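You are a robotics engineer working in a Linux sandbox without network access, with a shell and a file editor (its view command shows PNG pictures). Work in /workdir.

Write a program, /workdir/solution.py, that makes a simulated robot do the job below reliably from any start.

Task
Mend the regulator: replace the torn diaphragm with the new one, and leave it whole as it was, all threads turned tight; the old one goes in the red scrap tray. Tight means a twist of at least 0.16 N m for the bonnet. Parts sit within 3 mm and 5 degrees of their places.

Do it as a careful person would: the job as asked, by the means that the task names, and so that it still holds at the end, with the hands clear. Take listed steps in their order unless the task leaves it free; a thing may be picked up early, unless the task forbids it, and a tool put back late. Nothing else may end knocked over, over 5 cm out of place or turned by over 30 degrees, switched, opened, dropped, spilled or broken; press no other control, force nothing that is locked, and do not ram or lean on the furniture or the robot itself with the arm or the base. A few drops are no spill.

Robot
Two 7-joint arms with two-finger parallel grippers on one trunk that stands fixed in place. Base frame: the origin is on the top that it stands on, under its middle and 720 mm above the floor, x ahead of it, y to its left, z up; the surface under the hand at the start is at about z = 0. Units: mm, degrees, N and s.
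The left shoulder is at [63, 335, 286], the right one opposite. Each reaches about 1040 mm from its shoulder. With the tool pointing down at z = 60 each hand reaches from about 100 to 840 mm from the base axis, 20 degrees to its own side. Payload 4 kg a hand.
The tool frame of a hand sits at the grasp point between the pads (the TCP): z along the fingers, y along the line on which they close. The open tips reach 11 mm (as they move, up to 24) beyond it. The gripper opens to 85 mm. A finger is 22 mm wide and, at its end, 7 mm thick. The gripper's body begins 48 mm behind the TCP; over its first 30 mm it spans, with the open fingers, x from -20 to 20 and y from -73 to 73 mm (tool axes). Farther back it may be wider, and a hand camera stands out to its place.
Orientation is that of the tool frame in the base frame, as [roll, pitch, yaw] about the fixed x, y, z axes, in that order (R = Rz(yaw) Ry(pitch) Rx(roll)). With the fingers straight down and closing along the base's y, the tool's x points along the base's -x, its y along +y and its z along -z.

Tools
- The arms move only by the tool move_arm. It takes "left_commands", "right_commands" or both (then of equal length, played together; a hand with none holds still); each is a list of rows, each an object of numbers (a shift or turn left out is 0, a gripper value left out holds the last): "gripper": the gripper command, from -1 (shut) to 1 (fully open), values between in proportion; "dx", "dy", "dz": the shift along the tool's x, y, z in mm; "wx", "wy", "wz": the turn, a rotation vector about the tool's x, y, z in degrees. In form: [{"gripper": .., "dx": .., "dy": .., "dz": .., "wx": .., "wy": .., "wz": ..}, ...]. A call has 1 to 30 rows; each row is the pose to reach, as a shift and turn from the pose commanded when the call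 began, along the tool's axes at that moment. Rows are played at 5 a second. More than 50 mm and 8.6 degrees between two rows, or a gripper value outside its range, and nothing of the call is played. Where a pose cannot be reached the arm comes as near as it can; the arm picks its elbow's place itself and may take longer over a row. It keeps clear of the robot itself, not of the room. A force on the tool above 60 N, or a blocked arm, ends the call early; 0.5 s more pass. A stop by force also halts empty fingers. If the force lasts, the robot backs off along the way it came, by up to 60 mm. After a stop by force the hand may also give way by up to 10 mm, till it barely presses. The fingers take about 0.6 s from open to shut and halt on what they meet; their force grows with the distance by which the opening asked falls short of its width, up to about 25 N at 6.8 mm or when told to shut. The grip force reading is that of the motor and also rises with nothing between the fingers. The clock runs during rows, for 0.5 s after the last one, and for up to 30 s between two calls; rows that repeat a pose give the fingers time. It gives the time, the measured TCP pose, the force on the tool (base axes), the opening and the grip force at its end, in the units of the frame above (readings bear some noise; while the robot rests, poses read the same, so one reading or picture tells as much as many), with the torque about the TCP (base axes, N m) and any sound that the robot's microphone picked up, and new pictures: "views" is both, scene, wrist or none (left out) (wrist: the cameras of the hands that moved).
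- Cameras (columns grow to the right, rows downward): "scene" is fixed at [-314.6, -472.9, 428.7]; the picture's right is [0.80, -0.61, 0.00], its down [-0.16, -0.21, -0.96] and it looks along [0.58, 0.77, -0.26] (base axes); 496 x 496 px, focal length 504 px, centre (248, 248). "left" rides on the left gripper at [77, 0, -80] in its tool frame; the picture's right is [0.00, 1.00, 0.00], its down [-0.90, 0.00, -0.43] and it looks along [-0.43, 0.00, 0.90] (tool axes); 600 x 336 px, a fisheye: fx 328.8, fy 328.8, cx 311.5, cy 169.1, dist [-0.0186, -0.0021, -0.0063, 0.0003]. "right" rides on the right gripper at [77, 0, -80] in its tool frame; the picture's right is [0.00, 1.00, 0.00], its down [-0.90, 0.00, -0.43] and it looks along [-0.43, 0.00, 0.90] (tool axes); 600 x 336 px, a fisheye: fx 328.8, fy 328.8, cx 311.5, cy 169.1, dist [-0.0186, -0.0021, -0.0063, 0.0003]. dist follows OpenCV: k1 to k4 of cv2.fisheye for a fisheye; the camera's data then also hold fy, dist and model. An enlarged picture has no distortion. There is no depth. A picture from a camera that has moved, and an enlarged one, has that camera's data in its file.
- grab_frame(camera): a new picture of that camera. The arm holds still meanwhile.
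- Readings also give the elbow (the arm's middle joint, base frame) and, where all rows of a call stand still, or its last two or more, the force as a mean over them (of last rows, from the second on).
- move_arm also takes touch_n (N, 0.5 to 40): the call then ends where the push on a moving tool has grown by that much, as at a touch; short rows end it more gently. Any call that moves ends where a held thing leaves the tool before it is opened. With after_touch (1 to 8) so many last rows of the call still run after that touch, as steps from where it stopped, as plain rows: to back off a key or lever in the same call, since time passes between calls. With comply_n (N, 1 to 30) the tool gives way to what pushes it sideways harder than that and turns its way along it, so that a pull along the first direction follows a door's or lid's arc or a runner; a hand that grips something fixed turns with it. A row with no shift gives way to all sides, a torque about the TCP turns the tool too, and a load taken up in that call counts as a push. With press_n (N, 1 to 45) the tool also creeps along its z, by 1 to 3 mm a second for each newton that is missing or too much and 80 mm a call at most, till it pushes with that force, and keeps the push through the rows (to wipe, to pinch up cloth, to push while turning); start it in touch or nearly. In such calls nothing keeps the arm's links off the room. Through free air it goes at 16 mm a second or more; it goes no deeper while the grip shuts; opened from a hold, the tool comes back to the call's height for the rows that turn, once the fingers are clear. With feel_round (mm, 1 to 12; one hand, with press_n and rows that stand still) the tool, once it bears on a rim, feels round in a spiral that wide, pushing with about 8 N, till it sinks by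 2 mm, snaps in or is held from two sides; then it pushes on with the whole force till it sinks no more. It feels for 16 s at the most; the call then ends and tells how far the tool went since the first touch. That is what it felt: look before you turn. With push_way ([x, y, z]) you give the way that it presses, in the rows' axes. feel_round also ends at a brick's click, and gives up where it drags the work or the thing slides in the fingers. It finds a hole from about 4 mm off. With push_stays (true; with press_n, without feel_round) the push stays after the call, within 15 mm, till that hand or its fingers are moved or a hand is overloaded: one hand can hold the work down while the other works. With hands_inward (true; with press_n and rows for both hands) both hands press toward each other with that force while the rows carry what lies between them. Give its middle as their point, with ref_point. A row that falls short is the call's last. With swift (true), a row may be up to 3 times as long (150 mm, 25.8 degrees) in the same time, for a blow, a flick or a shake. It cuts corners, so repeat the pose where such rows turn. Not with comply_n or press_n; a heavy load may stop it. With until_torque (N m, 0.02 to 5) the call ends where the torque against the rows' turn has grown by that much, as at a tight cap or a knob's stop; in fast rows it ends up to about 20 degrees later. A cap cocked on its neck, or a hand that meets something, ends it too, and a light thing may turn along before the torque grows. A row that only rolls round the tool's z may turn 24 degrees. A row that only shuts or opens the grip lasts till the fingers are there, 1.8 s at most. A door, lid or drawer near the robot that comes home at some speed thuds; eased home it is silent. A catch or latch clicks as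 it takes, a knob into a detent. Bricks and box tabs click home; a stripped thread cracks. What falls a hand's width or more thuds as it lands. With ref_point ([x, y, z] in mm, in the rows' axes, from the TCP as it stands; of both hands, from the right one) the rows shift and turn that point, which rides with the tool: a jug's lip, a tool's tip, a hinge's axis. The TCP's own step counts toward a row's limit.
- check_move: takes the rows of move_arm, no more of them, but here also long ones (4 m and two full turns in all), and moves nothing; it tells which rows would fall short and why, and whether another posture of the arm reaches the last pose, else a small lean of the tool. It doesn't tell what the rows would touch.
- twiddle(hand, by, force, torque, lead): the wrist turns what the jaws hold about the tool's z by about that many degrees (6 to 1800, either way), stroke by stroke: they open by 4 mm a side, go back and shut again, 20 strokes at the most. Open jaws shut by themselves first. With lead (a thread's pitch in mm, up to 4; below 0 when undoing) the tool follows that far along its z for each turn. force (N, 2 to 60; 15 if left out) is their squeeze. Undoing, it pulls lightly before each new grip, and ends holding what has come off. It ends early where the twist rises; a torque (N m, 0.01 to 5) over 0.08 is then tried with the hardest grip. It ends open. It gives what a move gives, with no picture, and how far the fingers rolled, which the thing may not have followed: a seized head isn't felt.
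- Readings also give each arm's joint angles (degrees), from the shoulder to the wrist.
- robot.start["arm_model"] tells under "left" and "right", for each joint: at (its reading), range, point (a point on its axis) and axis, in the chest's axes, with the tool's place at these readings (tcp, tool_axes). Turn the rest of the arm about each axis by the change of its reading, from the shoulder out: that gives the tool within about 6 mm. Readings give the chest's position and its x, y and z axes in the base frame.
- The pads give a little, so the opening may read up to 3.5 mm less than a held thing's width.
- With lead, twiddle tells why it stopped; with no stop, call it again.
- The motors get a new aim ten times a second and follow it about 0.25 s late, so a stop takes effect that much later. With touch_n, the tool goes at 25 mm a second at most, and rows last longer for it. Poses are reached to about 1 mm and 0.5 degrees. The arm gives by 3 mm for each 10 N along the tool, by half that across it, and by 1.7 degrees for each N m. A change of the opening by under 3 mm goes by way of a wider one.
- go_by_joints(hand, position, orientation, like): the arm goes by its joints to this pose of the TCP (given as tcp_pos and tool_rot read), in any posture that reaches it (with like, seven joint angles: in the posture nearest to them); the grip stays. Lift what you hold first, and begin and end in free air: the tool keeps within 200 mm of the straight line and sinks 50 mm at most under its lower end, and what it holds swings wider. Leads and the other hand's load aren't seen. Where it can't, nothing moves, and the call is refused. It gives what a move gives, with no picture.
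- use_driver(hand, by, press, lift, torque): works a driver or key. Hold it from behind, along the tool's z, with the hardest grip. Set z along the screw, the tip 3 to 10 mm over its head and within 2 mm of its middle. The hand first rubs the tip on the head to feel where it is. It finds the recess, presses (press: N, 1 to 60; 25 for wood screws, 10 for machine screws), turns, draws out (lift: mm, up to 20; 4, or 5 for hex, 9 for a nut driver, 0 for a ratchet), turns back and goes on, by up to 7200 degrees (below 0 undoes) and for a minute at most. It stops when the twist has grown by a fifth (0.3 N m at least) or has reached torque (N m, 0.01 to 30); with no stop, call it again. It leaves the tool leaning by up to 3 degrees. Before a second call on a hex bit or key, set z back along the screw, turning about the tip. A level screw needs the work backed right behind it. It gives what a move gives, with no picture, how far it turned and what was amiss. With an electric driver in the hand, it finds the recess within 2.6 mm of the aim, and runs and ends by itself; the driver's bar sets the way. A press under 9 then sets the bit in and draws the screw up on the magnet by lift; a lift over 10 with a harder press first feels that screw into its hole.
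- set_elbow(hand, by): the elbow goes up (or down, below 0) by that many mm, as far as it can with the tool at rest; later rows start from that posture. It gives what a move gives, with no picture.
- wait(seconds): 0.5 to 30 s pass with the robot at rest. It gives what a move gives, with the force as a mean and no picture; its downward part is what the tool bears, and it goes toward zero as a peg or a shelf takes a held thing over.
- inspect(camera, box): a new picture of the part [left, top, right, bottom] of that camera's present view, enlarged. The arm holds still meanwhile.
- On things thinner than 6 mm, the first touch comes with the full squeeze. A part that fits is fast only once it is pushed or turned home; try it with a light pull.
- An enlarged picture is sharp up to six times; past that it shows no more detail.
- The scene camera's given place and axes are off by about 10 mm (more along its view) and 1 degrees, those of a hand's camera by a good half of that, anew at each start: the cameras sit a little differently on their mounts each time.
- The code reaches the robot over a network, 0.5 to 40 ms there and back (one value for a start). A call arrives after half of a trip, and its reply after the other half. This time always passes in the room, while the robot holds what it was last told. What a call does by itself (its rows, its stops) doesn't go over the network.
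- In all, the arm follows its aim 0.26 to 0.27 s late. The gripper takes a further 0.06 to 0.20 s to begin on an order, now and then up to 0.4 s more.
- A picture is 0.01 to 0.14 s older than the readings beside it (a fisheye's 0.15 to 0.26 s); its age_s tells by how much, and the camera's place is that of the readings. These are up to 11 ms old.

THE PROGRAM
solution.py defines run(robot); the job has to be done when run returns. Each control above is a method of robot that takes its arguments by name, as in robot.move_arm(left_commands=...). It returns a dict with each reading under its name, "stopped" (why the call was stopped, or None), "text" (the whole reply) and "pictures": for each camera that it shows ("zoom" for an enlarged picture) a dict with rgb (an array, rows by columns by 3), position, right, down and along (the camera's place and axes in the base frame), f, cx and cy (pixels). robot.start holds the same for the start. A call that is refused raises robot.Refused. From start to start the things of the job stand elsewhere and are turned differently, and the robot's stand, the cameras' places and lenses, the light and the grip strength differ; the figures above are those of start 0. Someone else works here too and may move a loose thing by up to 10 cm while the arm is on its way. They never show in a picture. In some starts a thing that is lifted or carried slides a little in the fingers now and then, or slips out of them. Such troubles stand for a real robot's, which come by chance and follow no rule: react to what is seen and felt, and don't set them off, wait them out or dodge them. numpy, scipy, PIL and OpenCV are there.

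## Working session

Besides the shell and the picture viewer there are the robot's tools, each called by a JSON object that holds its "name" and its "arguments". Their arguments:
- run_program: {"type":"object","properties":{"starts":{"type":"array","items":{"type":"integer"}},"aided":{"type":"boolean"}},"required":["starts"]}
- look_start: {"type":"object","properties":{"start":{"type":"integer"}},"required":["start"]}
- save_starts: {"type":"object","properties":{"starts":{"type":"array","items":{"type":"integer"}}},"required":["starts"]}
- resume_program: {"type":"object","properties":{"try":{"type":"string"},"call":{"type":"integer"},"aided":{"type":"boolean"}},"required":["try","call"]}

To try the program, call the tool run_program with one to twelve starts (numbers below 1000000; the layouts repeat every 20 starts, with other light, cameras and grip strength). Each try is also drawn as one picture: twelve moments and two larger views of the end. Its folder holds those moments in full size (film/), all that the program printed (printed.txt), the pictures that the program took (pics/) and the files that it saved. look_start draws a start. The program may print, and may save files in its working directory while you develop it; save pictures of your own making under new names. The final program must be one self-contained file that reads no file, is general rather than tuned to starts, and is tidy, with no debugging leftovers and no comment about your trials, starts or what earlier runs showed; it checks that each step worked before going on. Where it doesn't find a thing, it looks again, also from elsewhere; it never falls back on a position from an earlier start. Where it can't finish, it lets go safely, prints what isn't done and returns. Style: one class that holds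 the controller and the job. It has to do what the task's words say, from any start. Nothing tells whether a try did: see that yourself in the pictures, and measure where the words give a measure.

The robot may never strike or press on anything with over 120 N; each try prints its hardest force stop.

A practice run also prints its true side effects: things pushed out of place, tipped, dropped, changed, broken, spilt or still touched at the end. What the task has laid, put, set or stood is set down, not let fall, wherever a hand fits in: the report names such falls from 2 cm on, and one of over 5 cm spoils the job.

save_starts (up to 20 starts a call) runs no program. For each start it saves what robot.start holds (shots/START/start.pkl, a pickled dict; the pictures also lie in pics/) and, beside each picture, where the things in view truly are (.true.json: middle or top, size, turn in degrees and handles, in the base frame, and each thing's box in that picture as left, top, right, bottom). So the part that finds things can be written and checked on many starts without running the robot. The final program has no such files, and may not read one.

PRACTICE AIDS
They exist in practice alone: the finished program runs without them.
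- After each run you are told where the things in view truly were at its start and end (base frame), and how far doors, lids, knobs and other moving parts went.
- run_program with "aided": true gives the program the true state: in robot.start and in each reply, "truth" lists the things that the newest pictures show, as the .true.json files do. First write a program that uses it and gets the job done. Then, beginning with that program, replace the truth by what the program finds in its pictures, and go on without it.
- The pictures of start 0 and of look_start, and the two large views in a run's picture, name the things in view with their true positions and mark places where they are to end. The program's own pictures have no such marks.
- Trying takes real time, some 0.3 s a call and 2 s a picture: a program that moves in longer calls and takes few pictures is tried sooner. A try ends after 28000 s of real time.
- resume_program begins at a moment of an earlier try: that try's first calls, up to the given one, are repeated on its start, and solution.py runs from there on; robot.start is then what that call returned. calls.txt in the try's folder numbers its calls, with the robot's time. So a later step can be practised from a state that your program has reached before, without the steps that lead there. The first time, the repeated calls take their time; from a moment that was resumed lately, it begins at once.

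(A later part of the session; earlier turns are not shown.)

```bash
cd /workdir && wc -l main.py && sed -n 1,420p main.py
```

```text
1243 main.py
"""Mend the regulator with the right hand and its camera.

The parts are solids of revolution, found by fitting their outlines to the colours in the pictures.
The camera's mount is calibrated on the bonnet. Every part is looked at before it is gripped and
while it is held, and is lowered by touch; one that has moved, slid or fallen is fetched anew.
Units: mm, degrees, N and N m, in the base frame unless said otherwise.
"""
from itertools import combinations, product
from types import SimpleNamespace as Record

import cv2
import numpy as np
from scipy.optimize import least_squares, minimize
from scipy.spatial.transform import Rotation

# shape: frustums (z0, r0, z1, r1, colour) over the foot; area: what shows of its colour from above;
# grip: the TCP's height over the foot; width: the opening that holds it; waist and brim: height and
# width at which it is held when it lies and when it is upside down; seat: the foot's height in the
# body; entry: where the foot first meets its guide; carry: the foot's height that clears the body.
BONNET = Record(name='bonnet', colour='green', height=74, radius=29, area=2200, grip=55, width=33,
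                waist=(42, 32), brim=(8, 58), seat=56, entry=62, carry=128,
                shape=[(1.4, 29.2, 14.4, 29.2, 'green'), (14.4, 29.2, 27.4, 16.1, 'green'),
                       (27.4, 16.1, 59.7, 16.1, 'green'), (59.7, 17.2, 72, 17.2, 'dark')])
SPRING = Record(name='spring', colour='red', height=40, radius=10.5, area=700, grip=40, width=20.5,
                waist=(22, 20.5), brim=(12, 20.5), seat=63, entry=80, carry=105,
                shape=[(1.1, 10.2, 37.9, 10.2, 'red')])
NEW, TORN = (Record(name=name, colour=colour, height=22, radius=20, area=750, grip=32.5, width=12,
                    waist=(1.5, 40), brim=(1.5, 40), seat=58, entry=62, carry=95,
                    shape=[(0.3, 19.85, 2.75, 19.85, colour), (2.75, 12.8, 4.8, 12.8, core), (4.8, 6, 20.5, 6, core)])
             for name, colour, core in (('new diaphragm', 'blue', 'steel'), ('torn diaphragm', 'drab', 'any')))
TRAY = Record(name='scrap tray', colour='red', height=24, radius=70, area=12000,
              shape=[(0, 85, 1, 85, 'any'), (2, 55, 22, 55, 'red')])

TIGHT_FOOT = 51                 # the bonnet's foot when it is screwed home
PITCH = 1.55
TIGHT, TIGHT_AIM = 0.16, 0.27   # the twist that is asked for, and the one that is put on
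SKIRT_GRIP = 29                 # the TCP's height over the bonnet's foot for a grip on its skirt
TRAY_FLOOR = 4

SHOULDER = np.array([62.0, -333.0, 286.0])
ARM_FOLD, ARM_REACH = 240, 723  # from the shoulder to the wrist, with the elbow folded and nearly straight
HAND_LENGTH = 310               # from the wrist to the TCP
TRUNK_RADIUS = 60
LEFT_PARK = np.array([260.0, 560.0, 480.0])
MAX_TWIST = 125                 # a twist is the hand's yaw less the one at which the wrist is at ease
TWISTS = [0, -30, 30, -60, 60, -90, 90, -110, 110]

ATTEMPTS = 10
TRAVEL = 190                    # the empty hand passes over the regulator at this height
HOVER = 42                      # the TCP's height over a part's top from which it is looked at
PLAY = 19                       # the fingers open by this much more than a part's width
CARRY_STEP = 16                 # the way per row with a part in the fingers
# The TCP and yaw for wide views of the table; its offset from the bonnet and twist for close ones.
LOOKOUTS = [((170, 130, 380), 0), ((170, -110, 380), 0), ((370, -100, 380), -180), ((370, 150, 380), -180),
            ((260, 190, 380), -90), ((220, -20, 380), -130), ((330, -200, 380), -90), ((300, 20, 380), -20)]
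CALIBRATION_POSES = [((35, 0, 290), 0), ((-5, 0, 230), 90), ((3, 25, 165), 45), ((21, 0, 165), 0),
                     ((20, -35, 230), -45), ((3, 0, 165), -90)]

CELL = 5                        # the table is mapped in cells of this size
GROUND = np.moveaxis(np.mgrid[-150:651:CELL, -500:551:CELL, 0:1][..., 0], 0, -1).astype(float)
UP = np.array([0.0, 0.0, 1.0])
CIRCLE = np.array([(np.cos(a), np.sin(a)) for a in np.linspace(0, 2 * np.pi, 40, endpoint=False)])
norm = np.linalg.norm


# ---------------------------------------------------------------- geometry

def wrap(angle):
    return (angle + 180) % 360 - 180


def leaning(tilt, azimuth):
    tilt, azimuth = np.radians([tilt, azimuth])
    return np.array([np.sin(tilt) * np.cos(azimuth), np.sin(tilt) * np.sin(azimuth), np.cos(tilt)])


def tilt_of(axis):
    return np.degrees(np.arccos(np.clip(axis[2], -1, 1)))


def azimuth_of(vector):
    return np.degrees(np.arctan2(vector[1], vector[0]))


def easy_yaw(point):
    """The hand's yaw at which the wrist is untwisted; the camera is then on the far side."""
    return azimuth_of(np.asarray(point[:2]) - SHOULDER[:2]) - 180


def tool_axes(yaw, tilt=0.0):
    """Fingers down; a positive tilt raises the camera's side."""
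    return Rotation.from_euler('ZY', [yaw, 180 + tilt], degrees=True).as_matrix()


def fold(point, yaw, tilt):
    """The wrist's distance from the shoulder."""
    return norm(point - HAND_LENGTH * tool_axes(yaw, tilt)[:, 2] - SHOULDER)


def overhead(xy, height, yaw=0.0, tilt=0.0):
    """The point at the given height over xy, or as high over it as the TCP gets."""
    hand = HAND_LENGTH * tool_axes(yaw, tilt)[:, 2]
    far = norm(xy[:2] - hand[:2] - SHOULDER[:2])
    ceiling = SHOULDER[2] + hand[2] + np.sqrt(max(ARM_REACH ** 2 - far ** 2, 0))
    return np.array([xy[0], xy[1], min(height, max(ceiling, 140))])


def across(axis):
    """Two unit vectors square to the axis and to each other."""
    x, y, z = axis
    first = np.array([z, 0, -x] if abs(y) < 0.8 else [y, -x, 0]) / np.hypot(x, z if abs(y) < 0.8 else y)
    return np.array([first, first @ [[0, z, -y], [-z, 0, x], [y, -x, 0]]])


def placed(foot, axis=UP):
    """A part's pose: the middle of its foot, and the way from there to its top."""
    return Record(foot=np.array(foot, float), axis=np.array(axis, float))


def middle(part, pose):
    return pose.foot + pose.axis * part.height / 2


def lowest(part, pose):
    """The height of the part's lowest point."""
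    slant = norm(pose.axis[:2])
    ends = [(0, part.radius)] + [(z, r) for _, _, z, r, _ in part.shape]
    return pose.foot[2] + min(z * pose.axis[2] - r * slant for z, r in ends)


def within(xy, radius):
    """The table's cells that lie within the radius round a place."""
    return norm(GROUND[..., :2] - xy[:2], axis=-1) < radius


def tip_reach(opening):
    """How far the fingertips stand beyond the TCP."""
    return 24 - 13 * (opening / 85) ** 2


def row(shift=(0, 0, 0), turn=(0, 0, 0), gap=None):
    values = dict(zip(('dx', 'dy', 'dz', 'wx', 'wy', 'wz'), map(float, [*shift, *turn])))
    if gap is not None:
        values['gripper'] = float(np.clip(gap / 42.5 - 1, -1, 1))
    return values


# ---------------------------------------------------------------- pictures

def project(view, points):
    local = (np.asarray(points, float) - view.position) @ view.axes.T
    if view.dist is None:
        return view.centre + view.f * local[..., :2] / np.maximum(local[..., 2:], 1)
    side = norm(local[..., :2], axis=-1, keepdims=True) + 1e-9
    angle = np.minimum(np.arctan2(side, local[..., 2:]), 1.3)
    return view.centre + view.f * local[..., :2] / side * angle * np.polyval([*view.dist[::-1], 1], angle ** 2)


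def fisheye_ray(view, pixel):
    offset = (pixel - view.centre) / view.f
    angle = bent = norm(offset) + 1e-9
    for _ in range(4):
        angle = bent / np.polyval([*view.dist[::-1], 1], angle ** 2)
    return np.r_[offset / bent * np.sin(angle), np.cos(angle)] @ view.axes


def fill_hull(image, view, points, value):
    corners = np.round(np.clip(project(view, points), -3000, 3000) * 16).astype(np.int32)
    cv2.fillConvexPoly(image, cv2.convexHull(corners), value, cv2.LINE_8, 4)


def disc(radius):
    size = 2 * max(1, int(round(radius))) + 1
    return cv2.getStructuringElement(cv2.MORPH_ELLIPSE, (size, size))


def cut_out(view, point, radius):
    """The enlarged part of a wide view round a point, or None where the point isn't in it."""
    pixel, scale = project(view, point), view.f / norm(point - view.position)
    if (pixel < 3).any() or (pixel > np.array(view.free.shape[::-1]) - 4).any():
        return None
    zoom = 60 / (radius * scale)
    matrix = np.c_[zoom * np.eye(2), 60 - zoom * pixel]
    log = cv2.warpAffine(view.log, matrix, (121, 121), borderMode=cv2.BORDER_REPLICATE)
    free = cv2.warpAffine(view.free, matrix, (121, 121), flags=cv2.INTER_NEAREST)
    return Record(**{**vars(view), 'f': view.f * zoom, 'centre': matrix @ [*view.centre, 1], 'scale': scale * zoom,
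                     'log': log, 'free': free, 'maps': {}})


def strength(view, colour):
    """Above 0 where a pixel has the colour; 1 and more is certain."""
    red, green, blue = cv2.split(view.log)
    if colour == 'green':
        tint = np.minimum(green - red, 2 * (green - blue))
        return (tint - np.clip(np.percentile(tint, 40) + 0.07, 0.18, 0.35)) / 0.08
    if colour == 'blue':
        return (np.minimum(blue - red, 3 * (blue - green)) - 0.42) / 0.2
    if colour == 'dark':
        return (-0.8 - green) / 0.3
    if colour == 'red':
        tint, gaps = (red - green - 0.6 * abs(green - blue) - 0.35) / 0.2, 3.0
    else:
        tint = np.min([(red - blue - 0.09) / 0.05, (0.42 - red + blue) / 0.08, (red - green) / 0.03,
                       (0.2 - green) / 0.1], axis=0)
        gaps = 1.2
    return cv2.morphologyEx(tint, cv2.MORPH_CLOSE, disc(gaps * view.scale))


def evidence(view, colour):
    if colour not in view.maps:
        view.maps[colour] = np.clip(strength(view, colour), -1, 1) * view.free
    return view.maps[colour]


def outline(view, part, pose):
    """For each of the part's colours, the pixels where the part would show it."""
    ring = CIRCLE @ across(pose.axis)
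    level = (view.position - pose.foot) @ pose.axis
    half_pixel = 0.5 / view.scale
    colours = sorted({piece[4] for piece in part.shape})
    image = np.zeros(view.free.shape, np.uint8)
    for z0, r0, z1, r1, colour in sorted(part.shape, key=lambda piece: -abs(piece[0] + piece[2] - 2 * level)):
        points = np.r_[z0 * pose.axis + (r0 - half_pixel) * ring, z1 * pose.axis + (r1 - half_pixel) * ring]
        fill_hull(image, view, pose.foot + points, colours.index(colour) + 1)
    return {colour: cv2.compare(image, index + 1, cv2.CMP_EQ) for index, colour in enumerate(colours)}


def overlap(views, part, pose):
    """The area of the part's outline that has the right colour, less the area that hasn't."""
    weights = {part.colour: 1, 'dark': 0.2}
    return sum(weights[colour] * cv2.mean(evidence(view, colour), mask)[0] * cv2.countNonZero(mask) / view.scale ** 2
               for view in views for colour, mask in outline(view, part, pose).items() if colour in weights)


def likeness(view, part, pose):
    """1 where the part's colour fills its outline and ends there; 0 or less where nothing fits."""
    masks = outline(view, part, pose)
    whole, free = masks[part.colour] > 0, view.free > 0
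    inside = whole & free
    allowed = masks[part.colour] | masks.get('any', 0)
    border = (cv2.dilate(allowed, disc(4 * view.scale)) > allowed) & free
    if inside.sum() < max(0.2 * whole.sum(), 20) or not border.any():
        return 0.0
    present = evidence(view, part.colour) > 0
    return float(present[inside].mean() - present[border].mean())


def rating(views, part, pose):
    """The likeness in the two best views; in others the part may be hidden."""
    return np.mean(sorted(likeness(view, part, pose) for view in views)[-2:])


def fit(views, part, pose_at, steps, rounds=2):
    """The values for which pose_at(values) suits the views best, sought from zero."""
    values, steps = np.zeros(len(steps)), np.array(steps, float)
    for _ in range(rounds):
        options = {'initial_simplex': np.vstack([values, values + np.diag(steps)]), 'xatol': 0.05,
                   'fatol': np.inf, 'maxfev': 50 * len(steps)}
        values = minimize(lambda v: -overlap(views, part, pose_at(v)), values, method='Nelder-Mead', options=options).x
        steps = steps * 0.3
    return values


def fit_place(views, part, pose, free_height=False):
    """The pose, shifted to suit the views."""
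    def pose_at(values):
        return placed(pose.foot + [values[0], values[1], values[2] if free_height else 0], pose.axis)
    return pose_at(fit(views, part, pose_at, [4] * (2 + free_height)))


def fit_pose(views, part, centre, axis, free_height=True, rounds=2):
    """The pose that suits the views, sought from the given middle and axis."""
    sideways = across(axis)

    def pose_at(values):
        turned = axis + np.radians(values[2:4]) @ sideways
        turned = turned / norm(turned)
        shift = [values[0], values[1], values[4] if free_height else 0]
        return placed(centre + shift - turned * part.height / 2, turned)
    return pose_at(fit(views, part, pose_at, [4, 4, 12, 12] + [4] * free_height, rounds))


def patches(view, part):
    """The rays to patches of the part's colour and of about its size."""
    tint, rays = strength(view, part.colour) * view.free, []
    for level in (0, 2) if part is BONNET else (0,):
        _, _, stats, centres = cv2.connectedComponentsWithStats((tint > level).astype(np.uint8))
        for area, pixel in zip(stats[1:, cv2.CC_STAT_AREA], centres[1:]):
            ray = fisheye_ray(view, pixel)
            if ray[2] < -0.4 and 0.15 < area * (view.position[2] / ray[2] / view.f) ** 2 / part.area < 3:
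                rays.append(ray)
    return rays


def crossings(views, part, miss):
    """The points where two views' rays to such patches pass within the given distance."""
    seen, points = [(view.position, patches(view, part)) for view in views], []
    for (origin, rays), (other, other_rays) in combinations(seen, 2):
        for ray, other_ray in product(rays, other_rays):
            if ray @ other_ray < 0.98:
                far, other_far = np.linalg.lstsq(np.c_[ray, -other_ray], other - origin, rcond=None)[0]
                ends = np.array([origin + far * ray, other + other_far * other_ray])
                known = any(norm(ends.mean(0) - point) <= 0.6 * part.radius + 6 for point in points)
                if norm(ends[0] - ends[1]) < miss and not known:
                    points.append(ends.mean(0))
    return points


def foreign_area(view, tray):
    """The area within the tray's walls that is neither red nor blue."""
    red = (evidence(view, 'red') > 0) & (outline(view, TRAY, tray)['any'] | outline(view, TRAY, tray)['red'] > 0)
    inside = np.zeros_like(view.free)
    cv2.fillConvexPoly(inside, cv2.convexHull(cv2.findNonZero(red.astype(np.uint8))), 1)
    inside = cv2.erode(inside, disc(4 * view.scale)) > 0
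    return np.sum(inside & (evidence(view, 'red') < -0.5) & (evidence(view, 'blue') < 0)) / view.scale ** 2


def clutter_map(views):
    """For each cell of the table, from 0 (bare) to 1 (something stands there, or it wasn't seen)."""
    total, count = np.zeros((2, *GROUND.shape[:2]))
    for view in views:
        red, green, blue = cv2.split(view.log)
        rough = cv2.morphologyEx(green, cv2.MORPH_GRADIENT, disc(1)) > 0.45
        thing = rough | (red - blue > 0.07) | (blue - red > 0.5) | (green < -0.9)
        value = np.maximum(thing, 0.4 * (green - np.maximum(red, blue) > 0.12)).astype(np.float32)
        pixels = project(view, GROUND).astype(np.float32)
        seen = cv2.remap(view.free, pixels, None, cv2.INTER_NEAREST)
        total += seen * cv2.remap(value, pixels, None, cv2.INTER_LINEAR)
        count += seen
    clutter = np.where(count > 0, total / np.maximum(count, 1), 1)
    clutter[within((0, 0), TRUNK_RADIUS)] = 1
    return clutter


def crowding(clutter, point, yaw, tilt, gap):
    """The cost of a pose of the hand: what stands under its low parts, and how cramped the arm is."""
    hand = [(x, side * y, z) for side in (-1, 1)
            for x, y, z in [(-8, gap / 2 + 6, 15), (8, gap / 2 + 6, 15), (0, gap / 2 + 14, 0), (0, gap / 2 + 26, -20),
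                            (0, 70, -50), (-35, 20, -90), (50, 20, -70), (95, 20, -80)]]
    wrist = [(45 * x, 45 * y, z) for x, y in CIRCLE[::10] for z in (-140, -210, -280, -350)]
    points = point + np.array(hand + wrist) @ tool_axes(yaw, tilt).T
    cells = np.clip(np.round((points[:, :2] - GROUND[0, 0, :2]) / CELL).astype(int), 0, np.array(clutter.shape) - 1)
    weights = np.interp(points[:, 2], [30, 80, 280], [2, 0.7, 0])
    near_trunk = np.maximum(0, 115 - norm(points[:len(hand), :2], axis=1)).sum() / 15
    folding = max(0, ARM_FOLD + 60 - fold(point, yaw, tilt)) / 5
    twisting = (abs(wrap(yaw - easy_yaw(point))) / 50) ** 1.5
    return weights @ clutter[cells[:, 0], cells[:, 1]] + near_trunk + folding + twisting


def grip_on(part, pose, yaw, tilt, level, width, right_it=True, cost=0):
    """The grasp with the pads at the given level over the part's foot, the tips clear of the ground."""
    axes, contact = tool_axes(yaw, tilt), pose.foot + level * pose.axis
    floor = lowest(part, pose) + 3 + 11 * abs(axes[2, 0]) - tip_reach(width) * axes[2, 2]
    point = contact - axes[:, 2] * max(12, (contact[2] - floor) / axes[2, 2])
    top = middle(part, pose)[2] + part.height / 2 * abs(pose.axis[2]) + part.radius * norm(pose.axis[:2])
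    lying = tilt_of(pose.axis) > 50
    return Record(pose=pose, point=point, yaw=easy_yaw(point) + wrap(yaw - easy_yaw(point)), tilt=tilt, width=width,
                  gap=width + (12 if lying else PLAY), slack=7 if lying else 3.5, hover=top + HOVER,
                  right_it=right_it, cost=cost)


def ways_to_grip(part, pose):
    """Grasps from which the part can be stood up and, at a cost, ones that can only lay it elsewhere."""
    slant, easy = tilt_of(pose.axis), easy_yaw(pose.foot)
    if slant < 8:
        return [grip_on(part, pose, easy + twist, tilt, part.grip - 12, part.width, cost=abs(tilt))
                for twist, tilt in [(twist, 0) for twist in TWISTS] + [(0, 20), (0, -20)]]
    if slant > 165:
        return [grip_on(part, pose, easy + twist, -25, *part.brim) for twist in TWISTS]
    place = part.brim if slant > 125 else part.waist if slant > 50 else (part.grip - 12, part.width)
    ends, grasps = [pose], []
    if part is SPRING and slant > 70:
        ends.append(placed(pose.foot + part.height * pose.axis, -pose.axis))
        grasps = [grip_on(part, pose, azimuth_of(pose.axis) + side, 0, part.height / 2, part.height, False, 8)
                  for side in (-90, 90)]
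    for end in ends:
        yaw = azimuth_of(end.axis)
        grasps += [grip_on(part, end, yaw + 180, -min(slant, 25), *place),
                   grip_on(part, end, yaw + 180, 0, *place, False, 10), grip_on(part, end, yaw, 0, *place, False, 10)]
    return grasps


def difference(grasp, other):
    """How unlike two grasps are."""
    return (norm(grasp.point - other.point) + abs(wrap(grasp.yaw - other.yaw)) + 2 * abs(grasp.tilt - other.tilt)
            + 5 * norm(grasp.pose.axis - other.pose.axis))


class RegulatorJob:
    """The controller of the right arm, and the job that it does."""

    def __init__(self, robot):
        self.robot = robot
        self.reading = robot.start
        self.lens = robot.start['pictures']['right']
        tcp, axes = self.tool()
        self.lens_place = (np.array(self.lens['position']) - tcp) @ axes
        self.lens_axes = np.array([self.lens[key] for key in ('right', 'down', 'along')]) @ axes
        self.mount = np.zeros(6)        # the camera's shift and turn on its mount, in its own axes
        self.grey = np.full(3, 150.0)   # the colour of the mat in this light
        self.body = None                # x and y of the regulator's axis
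        self.clutter = None
        self.poses = {}                 # by name: where each thing was last seen or left
        self.lost = set()               # the names of the things that are no longer there
        self.shunned = []               # places and yaws at which the hand was blocked or saw nothing
        self.hold = None                # the part in the fingers, with its pose in the tool's frame

    # ------------------------------------------------------------ the job

    def run(self):
        steps = [('find the regulator, the tray and the new diaphragm', self.survey),
                 ('unscrew the bonnet', self.unscrew),
                 ('set the bonnet aside', lambda: self.clear(BONNET)),
                 ('take the spring out', lambda: self.clear(SPRING)),
                 ('put the torn diaphragm in the scrap tray', self.scrap),
                 ('fit the new diaphragm, the spring and the bonnet', self.assemble),
                 ('tighten the bonnet', self.tighten)]
        for number, (_, step) in enumerate(steps):
            try:
                step()
```

```bash
cd /workdir && sed -n 420,830p main.py
```

```text
                step()
            except (RuntimeError, self.robot.Refused) as trouble:
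                print(f'Stopped: {trouble}. Not done: ' + '; '.join(name for name, _ in steps[number:]) + '.')
                break
        else:
            print('The regulator is mended.')
        self.withdraw()

    def survey(self):
        """Look over the table, and find the things of the job and the free room between them."""
        self.park_left_hand()
        shots = []
        for point, yaw in LOOKOUTS:
            shots.append(self.look_from(point, yaw))
            if len(shots) >= 4 and self.find_regulator(shots):
                break
        else:
            raise RuntimeError('the regulator was not found')
        views = [self.view(shot) for shot in shots]
        self.clutter = clutter_map(views)
        for part, height in ((BONNET, TIGHT_FOOT), (SPRING, SPRING.seat), (TORN, TORN.seat)):
            self.poses[part.name] = placed([*self.body, height])
        for part in (TRAY, NEW):
            self.poses[part.name] = self.search(part, views)

    def clear(self, part):
        """See to it that the part stands on the table, off the regulator."""
        for _ in range(ATTEMPTS):
            if not self.hold:
                pose = self.locate(part)
                if tilt_of(pose.axis) < 1 and pose.foot[2] < 1 and norm(pose.foot[:2] - self.body) > 70:
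                    return
            if self.hold or self.pick(part):
                self.set_aside()
        raise RuntimeError(f'the {part.name} could not be set aside')

    def scrap(self):
        """Set the torn diaphragm down in the tray, and see that it lies there."""
        taken = False
        for _ in range(ATTEMPTS):
            if not self.hold:
                if self.look_into_tray() and taken:
                    self.poses[TORN.name] = self.poses[TRAY.name]
                    return
                if not self.pick(TORN):
                    continue
            taken, tray = True, self.poses[TRAY.name].foot[:2]
            self.set_down(tray, TRAY_FLOOR, self.best_yaw([*tray, TRAY_FLOOR + TORN.grip], TORN.width + PLAY))
        raise RuntimeError('the torn diaphragm did not get into the tray')

    def assemble(self):
        """Build the stack from below; what a mishap has disturbed is taken off and fitted again."""
        stack, level = [NEW, SPRING, BONNET], 0
        for _ in range(3 * ATTEMPTS):
            if not self.pick(stack[level]):
                continue
            if self.install():
                level += 1
                if level == len(stack):
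                    return
                continue
            self.clear(stack[level])
            while level and not self.seated(stack[level - 1]):
                level -= 1
                self.clear(stack[level])
        raise RuntimeError(f'the {stack[level].name} did not go into its seat')

    # ------------------------------------------------------------ the thread

    def unscrew(self):
        """Loosen the bonnet, by its wider skirt if the neck slips, and turn it out."""
        self.approach_bonnet()
        for grip in (BONNET.grip, SKIRT_GRIP):
            self.grip_bonnet(TIGHT_FOOT, -90, grip)
            self.turn(-30, step=3)
            if abs(self.twist()) < 0.13:
                break
        else:
            raise RuntimeError('the bonnet does not come loose')
        self.spin_off(TIGHT_FOOT)

    def spin_off(self, height):
        """Turn the bonnet out, stroke by stroke, till a light pull lifts it."""
        for _ in range(14):
            self.hold = None
            self.grip_bonnet(height, -90)
            self.turn(-180)
            height += PITCH / 2
            if height >= BONNET.seat:
                height = BONNET.seat
                self.take_hold(BONNET, placed([*self.body, height]))
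                if not self.nudge([0, 0, 12], step=2, touch_n=6) or not self.holding():
                    return
                self.relax()
        raise RuntimeError('the bonnet does not come off')

    def tighten(self):
        """Turn the seated bonnet in, stroke by stroke, and draw it tight."""
        self.approach_bonnet()
        height, turned = BONNET.seat, 0
        for stroke in range(14):
            self.grip_bonnet(height, 90)
            if stroke == 0:
                self.nudge([0, 0, -1.5])
            start = self.yaw()
            stopped = self.turn(180, until_torque=0.15)
            turned += start - self.yaw()
            height = max(BONNET.seat - turned / 360 * PITCH, TIGHT_FOOT)
            if stopped and self.draw_tight(height):
                break
        else:
            raise RuntimeError('the bonnet does not get tight')
        self.open_fingers(BONNET.width + PLAY)
        self.check_bonnet_home(turned)

    def draw_tight(self, height):
        """Turn on in small steps till the twist is there; False if the bonnet still runs freely."""
        for grip in (BONNET.grip, SKIRT_GRIP):
            self.grip_bonnet(height, 20, grip)
            twists = []
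            while len(twists) < 25 and sum(twist > 0.1 for twist in twists) < 8:
                self.turn(2, hold=1)
                twists.append(self.twist())
                if twists[-1] >= TIGHT_AIM:
                    break
            best = max(twists)
            if best >= TIGHT + 0.05:
                print(f'The bonnet was tightened with {best:.2f} N m.')
                return True
            if best < 0.1:
                return False
        raise RuntimeError('the fingers slip on the bonnet before it is tight')

    def check_bonnet_home(self, turned):
        """A bonnet that has jammed on its way stands too high."""
        pose = self.poses[BONNET.name] = placed([*self.body, TIGHT_FOOT])
        views = []
        for twist in (30, -50):
            self.rise(TIGHT_FOOT + BONNET.height + HOVER)
            self.move(self.tool()[0], easy_yaw(self.body) + twist, hold=2)
            views.append(self.zoom(middle(BONNET, pose), 55))
        seen = fit_place(views, BONNET, pose, free_height=True)
        if seen.foot[2] > TIGHT_FOOT + 2.5:
            raise RuntimeError(f'the bonnet jammed {seen.foot[2] - TIGHT_FOOT:.0f} mm high after {turned:.0f} degrees')

    def approach_bonnet(self):
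        if not self.approach(self.plan_grasp(BONNET)):
            raise RuntimeError('the hand does not get over the bonnet')

    def grip_bonnet(self, foot, twist, grip=BONNET.grip):
        """Let go, roll the wrist to the given twist and grip the bonnet on the body anew."""
        gap = BONNET.width + PLAY if grip == BONNET.grip else 2 * BONNET.radius + 14
        self.open_fingers(max(gap, self.opening() + 12) if self.opening() > 55 else gap)
        target = np.array([*self.body, foot + grip])
        self.roll_to(easy_yaw(self.body) + twist)
        if self.tool()[0][2] > target[2] + 4 and self.nudge([0, 0, target[2] - self.tool()[0][2]], step=5, touch_n=6):
            raise RuntimeError('the fingers do not get round the bonnet')
        self.move(target, easy_yaw(self.body) + twist, hold=1)
        self.settle(target)
        self.close_fingers()
        if not BONNET.width - 4 < self.opening() < 2 * BONNET.radius + 3:
            raise RuntimeError('the bonnet is not between the fingers')

    def turn(self, angle, step=15, hold=0, **options):
        """Roll the tool along the thread; above 0 screws in."""
        count = int(np.ceil(abs(angle) / step))
        angles = [angle * min(k, count) / count for k in range(1, count + hold + 1)]
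        return self.play([row((0, 0, a / 360 * PITCH), (0, 0, a)) for a in angles], **options)

    def roll_to(self, yaw):
        angle = self.yaw() - yaw
        count = int(np.ceil(abs(angle) / 23))
        if abs(angle) > 8:
            self.play([row(turn=(0, 0, angle * k / count)) for k in range(1, count + 1)])

    def twist(self):
        """The torque about the vertical, as the mean of a few readings."""
        torques = [self.reading['right_torque'][2]]
        for _ in range(3):
            self.reading = self.robot.wait(seconds=0.5)
            torques.append(self.reading['right_torque'][2])
        return float(np.mean(torques))

    # ------------------------------------------------------------ picking up

    def pick(self, part):
        """One try at gripping the part where it is."""
        self.locate(part)
        grasp = self.plan_grasp(part)
        if not self.approach(grasp):
            return False
        for _ in range(5):
            moved = self.measure(part)
            if moved is None or moved < 2.5:
                break
        if moved is None:
            self.shunned.append(grasp)
            return False
        planned, grasp = grasp, self.plan_grasp(part, keep=grasp)
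        if norm(grasp.point - planned.point) > 15:
            return False
        self.move([*grasp.point[:2], grasp.hover], grasp.yaw, grasp.tilt, hold=1)
        if not self.nudge(grasp.point - self.tool()[0], step=4, touch_n=4):
            self.settle(grasp.point)
        if norm(self.tool()[0] - grasp.point) > grasp.slack:
            self.shunned.append(grasp)
        else:
            moved = self.measure(part)
            if moved is not None and moved < grasp.slack:
                self.close_fingers()
                if abs(self.opening() - grasp.width) < 5:
                    self.take_hold(part, self.poses[part.name], grasp.right_it)
                    return True
                self.open_fingers(grasp.gap)
                self.lost.add(part.name)
                self.shunned.append(grasp)
        self.rise(grasp.hover)
        return False

    def plan_grasp(self, part, keep=None):
        """The best way to grip the part as it was last seen, or the given way moved to that place."""
        grasps = ways_to_grip(part, self.poses[part.name])
        if keep:
            grasp = min(grasps, key=lambda grasp: difference(grasp, keep))
        else:
            clutter = self.obstacles(part)
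            grasps.sort(key=lambda grasp: crowding(clutter, grasp.point, grasp.yaw, grasp.tilt, grasp.gap) + grasp.cost
                        + 20 * sum(difference(grasp, failed) < 20 for failed in self.shunned))
            grasp = next((grasp for grasp in grasps if abs(grasp.yaw - easy_yaw(grasp.point)) <= MAX_TWIST
                          and self.reachable(grasp.point, grasp.yaw, grasp.tilt)), None)
        if grasp is None:
            raise RuntimeError(f'the {part.name} is out of reach')
        self.poses[part.name] = grasp.pose
        return grasp

    def approach(self, grasp):
        """Bring the open hand over the part; False if something is in the way."""
        over = overhead(grasp.point, max(TRAVEL, grasp.hover))
        if norm(self.tool()[0][:2] - over[:2]) > 12 or abs(self.yaw() - grasp.yaw) > 15:
            self.rise(over[2])
            self.move(overhead(over, np.clip(self.tool()[0][2], over[2], 310)), grasp.yaw, gap=grasp.gap)
        over[2] = np.clip(self.tool()[0][2], grasp.hover, over[2])
        self.move(over, grasp.yaw, gap=grasp.gap, hold=2)
        over[2] = grasp.hover
        if self.tool()[0][2] > grasp.hover + 3 or grasp.tilt:
            self.move(over, grasp.yaw, grasp.tilt, step=10, hold=2, touch_n=4)
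        if norm(self.tool()[0] - over) > 8 or abs(self.yaw() - grasp.yaw) + abs(self.tilt() - grasp.tilt) > 6:
            self.shunned.append(grasp)
            self.rise(TRAVEL)
            return False
        return True

    def take_hold(self, part, pose, right_it=True):
        """Note how the part lies in the shut fingers, and how the camera sees it there."""
        tcp, axes = self.tool()
        centre, axis = (middle(part, pose) - tcp) @ axes, pose.axis @ axes
        grasp = np.array([centre[0], centre[2], np.degrees(np.arctan2(axis[0], -axis[2]))])
        self.hold = Record(part=part, grasp=grasp, first=grasp, bias=np.zeros(3), right_it=right_it,
                           by_ends=abs(axis[1]) > 0.7, askew=tilt_of(pose.axis) > 4 or abs(grasp[2]) > 4)
        seen = self.see_held()
        if seen is not None:
            self.hold.bias = seen - grasp

    def held_pose(self, tcp=None, axes=None, grasp=None, aside=0.0):
        """The pose of the held part for a pose of the tool, by default the present one."""
        tcp, axes = self.tool() if tcp is None else (tcp, axes)
        x, z, lean = self.hold.grasp if grasp is None else grasp
        axis = axes[:, 1] if self.hold.by_ends else axes @ [np.sin(np.radians(lean)), 0, -np.cos(np.radians(lean))]
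        return placed(tcp + axes @ [x, aside, z] - axis * self.hold.part.height / 2, axis)

    def see_held(self):
        """The place of the part's middle and its lean in the fingers as the picture shows them, or None."""
        part, (tcp, axes) = self.hold.part, self.tool()
        if part is TORN or self.hold.by_ends or abs(self.hold.first[2]) > 45:
            return None
        view = self.zoom(middle(part, self.held_pose()) + 4 * axes[:, 2], part.height / 3 + part.radius + 12)

        def grasp_at(values):
            shift = values[0] + np.radians(values[2]) * part.height / 6
            return self.hold.grasp + self.hold.bias + [shift, values[1], values[2]]

        def pose_at(values):
            return self.held_pose(tcp, axes, grasp_at(values), values[3])
        values = fit([view], part, pose_at, [3, 5, 8, 1], rounds=3)
        return grasp_at(values) if likeness(view, part, pose_at(values)) > 0.5 else None

    def holding(self):
        """Whether the part is still in the fingers; if not, it counts as lost."""
        if self.hold and self.opening() < 5:
            self.poses[self.hold.part.name] = self.held_pose()
            self.lost.add(self.hold.part.name)
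            self.hold = None
        return bool(self.hold)

    def check_hold(self):
        """Look whether the held part has slid; False if it is gone."""
        if not self.holding():
            return False
        hold, seen = self.hold, self.see_held()
        if seen is not None:
            change = seen - hold.bias - hold.first
            sight = hold.first[:2] - self.lens_place[[0, 2]]
            sideways = (change[0] * sight[1] - change[1] * sight[0]) / norm(sight)
            if abs(sideways) > 1.3 or norm(change[:2]) > 4 or abs(change[2]) > 6:
                hold.grasp, hold.askew = hold.first + change, True
        return True

    # ------------------------------------------------------------ carrying and putting down

    def station(self, xy, height, yaw, tilt):
        """The TCP that puts the held part over xy with its lowest point at the given height."""
        pose = self.held_pose(np.zeros(3), tool_axes(yaw, tilt))
        return np.array([*(xy - middle(self.hold.part, pose)[:2]), height - lowest(self.hold.part, pose)])

    def held_height(self):
        return lowest(self.hold.part, self.held_pose())

    def upright_tilt(self):
        """The tool's tilt that rights the held part as far as the table allows."""
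        lean = self.hold.grasp[2]
        return float(np.clip(lean, -35, 65)) if self.hold.right_it and abs(lean) > 1 else 0.0

    def lift(self):
        """Raise the held part clear of the regulator: one that leans is righted, a caught bonnet unscrewed."""
        part, pose = self.hold.part, self.held_pose()
        if 8 < tilt_of(pose.axis) < 50 and self.hold.right_it and self.held_height() < part.entry:
            xy = self.body if norm(pose.foot[:2] - self.body) < 15 else pose.foot[:2]
            tilt = self.upright_tilt()
            self.move(self.station(xy, pose.foot[2] + 16, self.yaw(), tilt), self.yaw(), tilt, step=3, touch_n=12)
        if self.holding() and self.held_height() < part.carry - 20:
            if self.nudge([0, 0, 20], step=5, touch_n=12) and self.holding():
                self.relax()
                if part is BONNET and norm(pose.foot - [*self.body, part.seat]) < 8:
                    self.spin_off(part.seat)
                else:
                    self.let_go(self.tool()[0][2] + HOVER)
                    self.lost.add(part.name)
        while self.holding() and self.held_height() < part.carry - 4:
            self.move(self.tool()[0] + [0, 0, part.carry - self.held_height()], step=CARRY_STEP, hold=2)
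            self.check_hold()
        return self.holding()

    def carry(self, xy, height, yaw):
        """Take the held part over xy and lower it by touch to the given height."""
        if not self.lift():
            return False
        self.move(self.station(xy, self.hold.part.carry, yaw, 0), yaw, 0, step=CARRY_STEP, hold=2)
        if not self.check_hold():
            return False
        tilt = self.upright_tilt()
        self.move(self.station(xy, self.hold.part.carry, yaw, tilt), yaw, tilt, step=CARRY_STEP, hold=1)
        if self.holding():
            self.nudge([0, 0, height - self.held_height()], step=5, hold=2, touch_n=4)
        return self.check_hold()

    def set_aside(self):
        """Stand the held part on a free spot near the regulator."""
        spot, yaw = self.free_spot()
        return self.set_down(spot, 0, yaw)

    def set_down(self, xy, floor, yaw):
        """Put the held part on the surface at the given height; whether it is seen there afterwards."""
        part = self.hold.part
        if not self.carry(xy, floor + 18, yaw):
            return False
        if self.held_height() < floor + 24:
            tilt = self.upright_tilt()
            self.move(self.station(xy, floor + 12, yaw, tilt), yaw, tilt, step=6, touch_n=3)
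            if self.holding() and self.held_height() > floor + 4:
                self.lower(self.held_height() - floor + 8)
        if not self.holding():
            return False
        if self.held_height() > floor + 18:
            self.clutter[within(xy, 30)] = 1
            return False
        pose = self.held_pose()
        if tilt_of(pose.axis) < 45:
            pose = placed([*pose.foot[:2], floor])
        self.poses[part.name] = pose
        self.let_go(floor + part.height + HOVER)
        return self.measure(part) is not None

    def lower(self, depth):
        """Go down till the held part touches, beyond the expected depth if need be."""
        for shift in (depth, 25, 25):
            if self.nudge([0, 0, -shift], step=1.6, touch_n=2.5):
                return

    def install(self):
        """Put the held part into its seat in the body; False if it isn't there afterwards."""
        part, yaw = self.hold.part, easy_yaw(self.body)
        if not self.lift() or self.hold.askew or not self.carry(self.body, part.entry + 8, yaw) or self.hold.askew:
            return False
        for _ in range(3):
            height = min(self.held_height() + 2, part.entry + 4)
            self.settle([*self.body, height], self.held_pose)
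            self.nudge([0, 0, part.seat - 4 - height], step=1.5, touch_n=5)
            if not self.holding():
                return False
            if self.held_pose().foot[2] < part.seat + 1.2:
                break
        else:
            self.play([row()] * 3, press_n=10, feel_round=3)
            self.relax()
            if not self.holding() or self.held_pose().foot[2] > part.seat + 1.5:
                return False
            self.settle([*self.body, self.held_pose().foot[2]], self.held_pose)
        self.let_go(part.seat + part.height + HOVER)
        return self.seated(part)

    def let_go(self, height):
```

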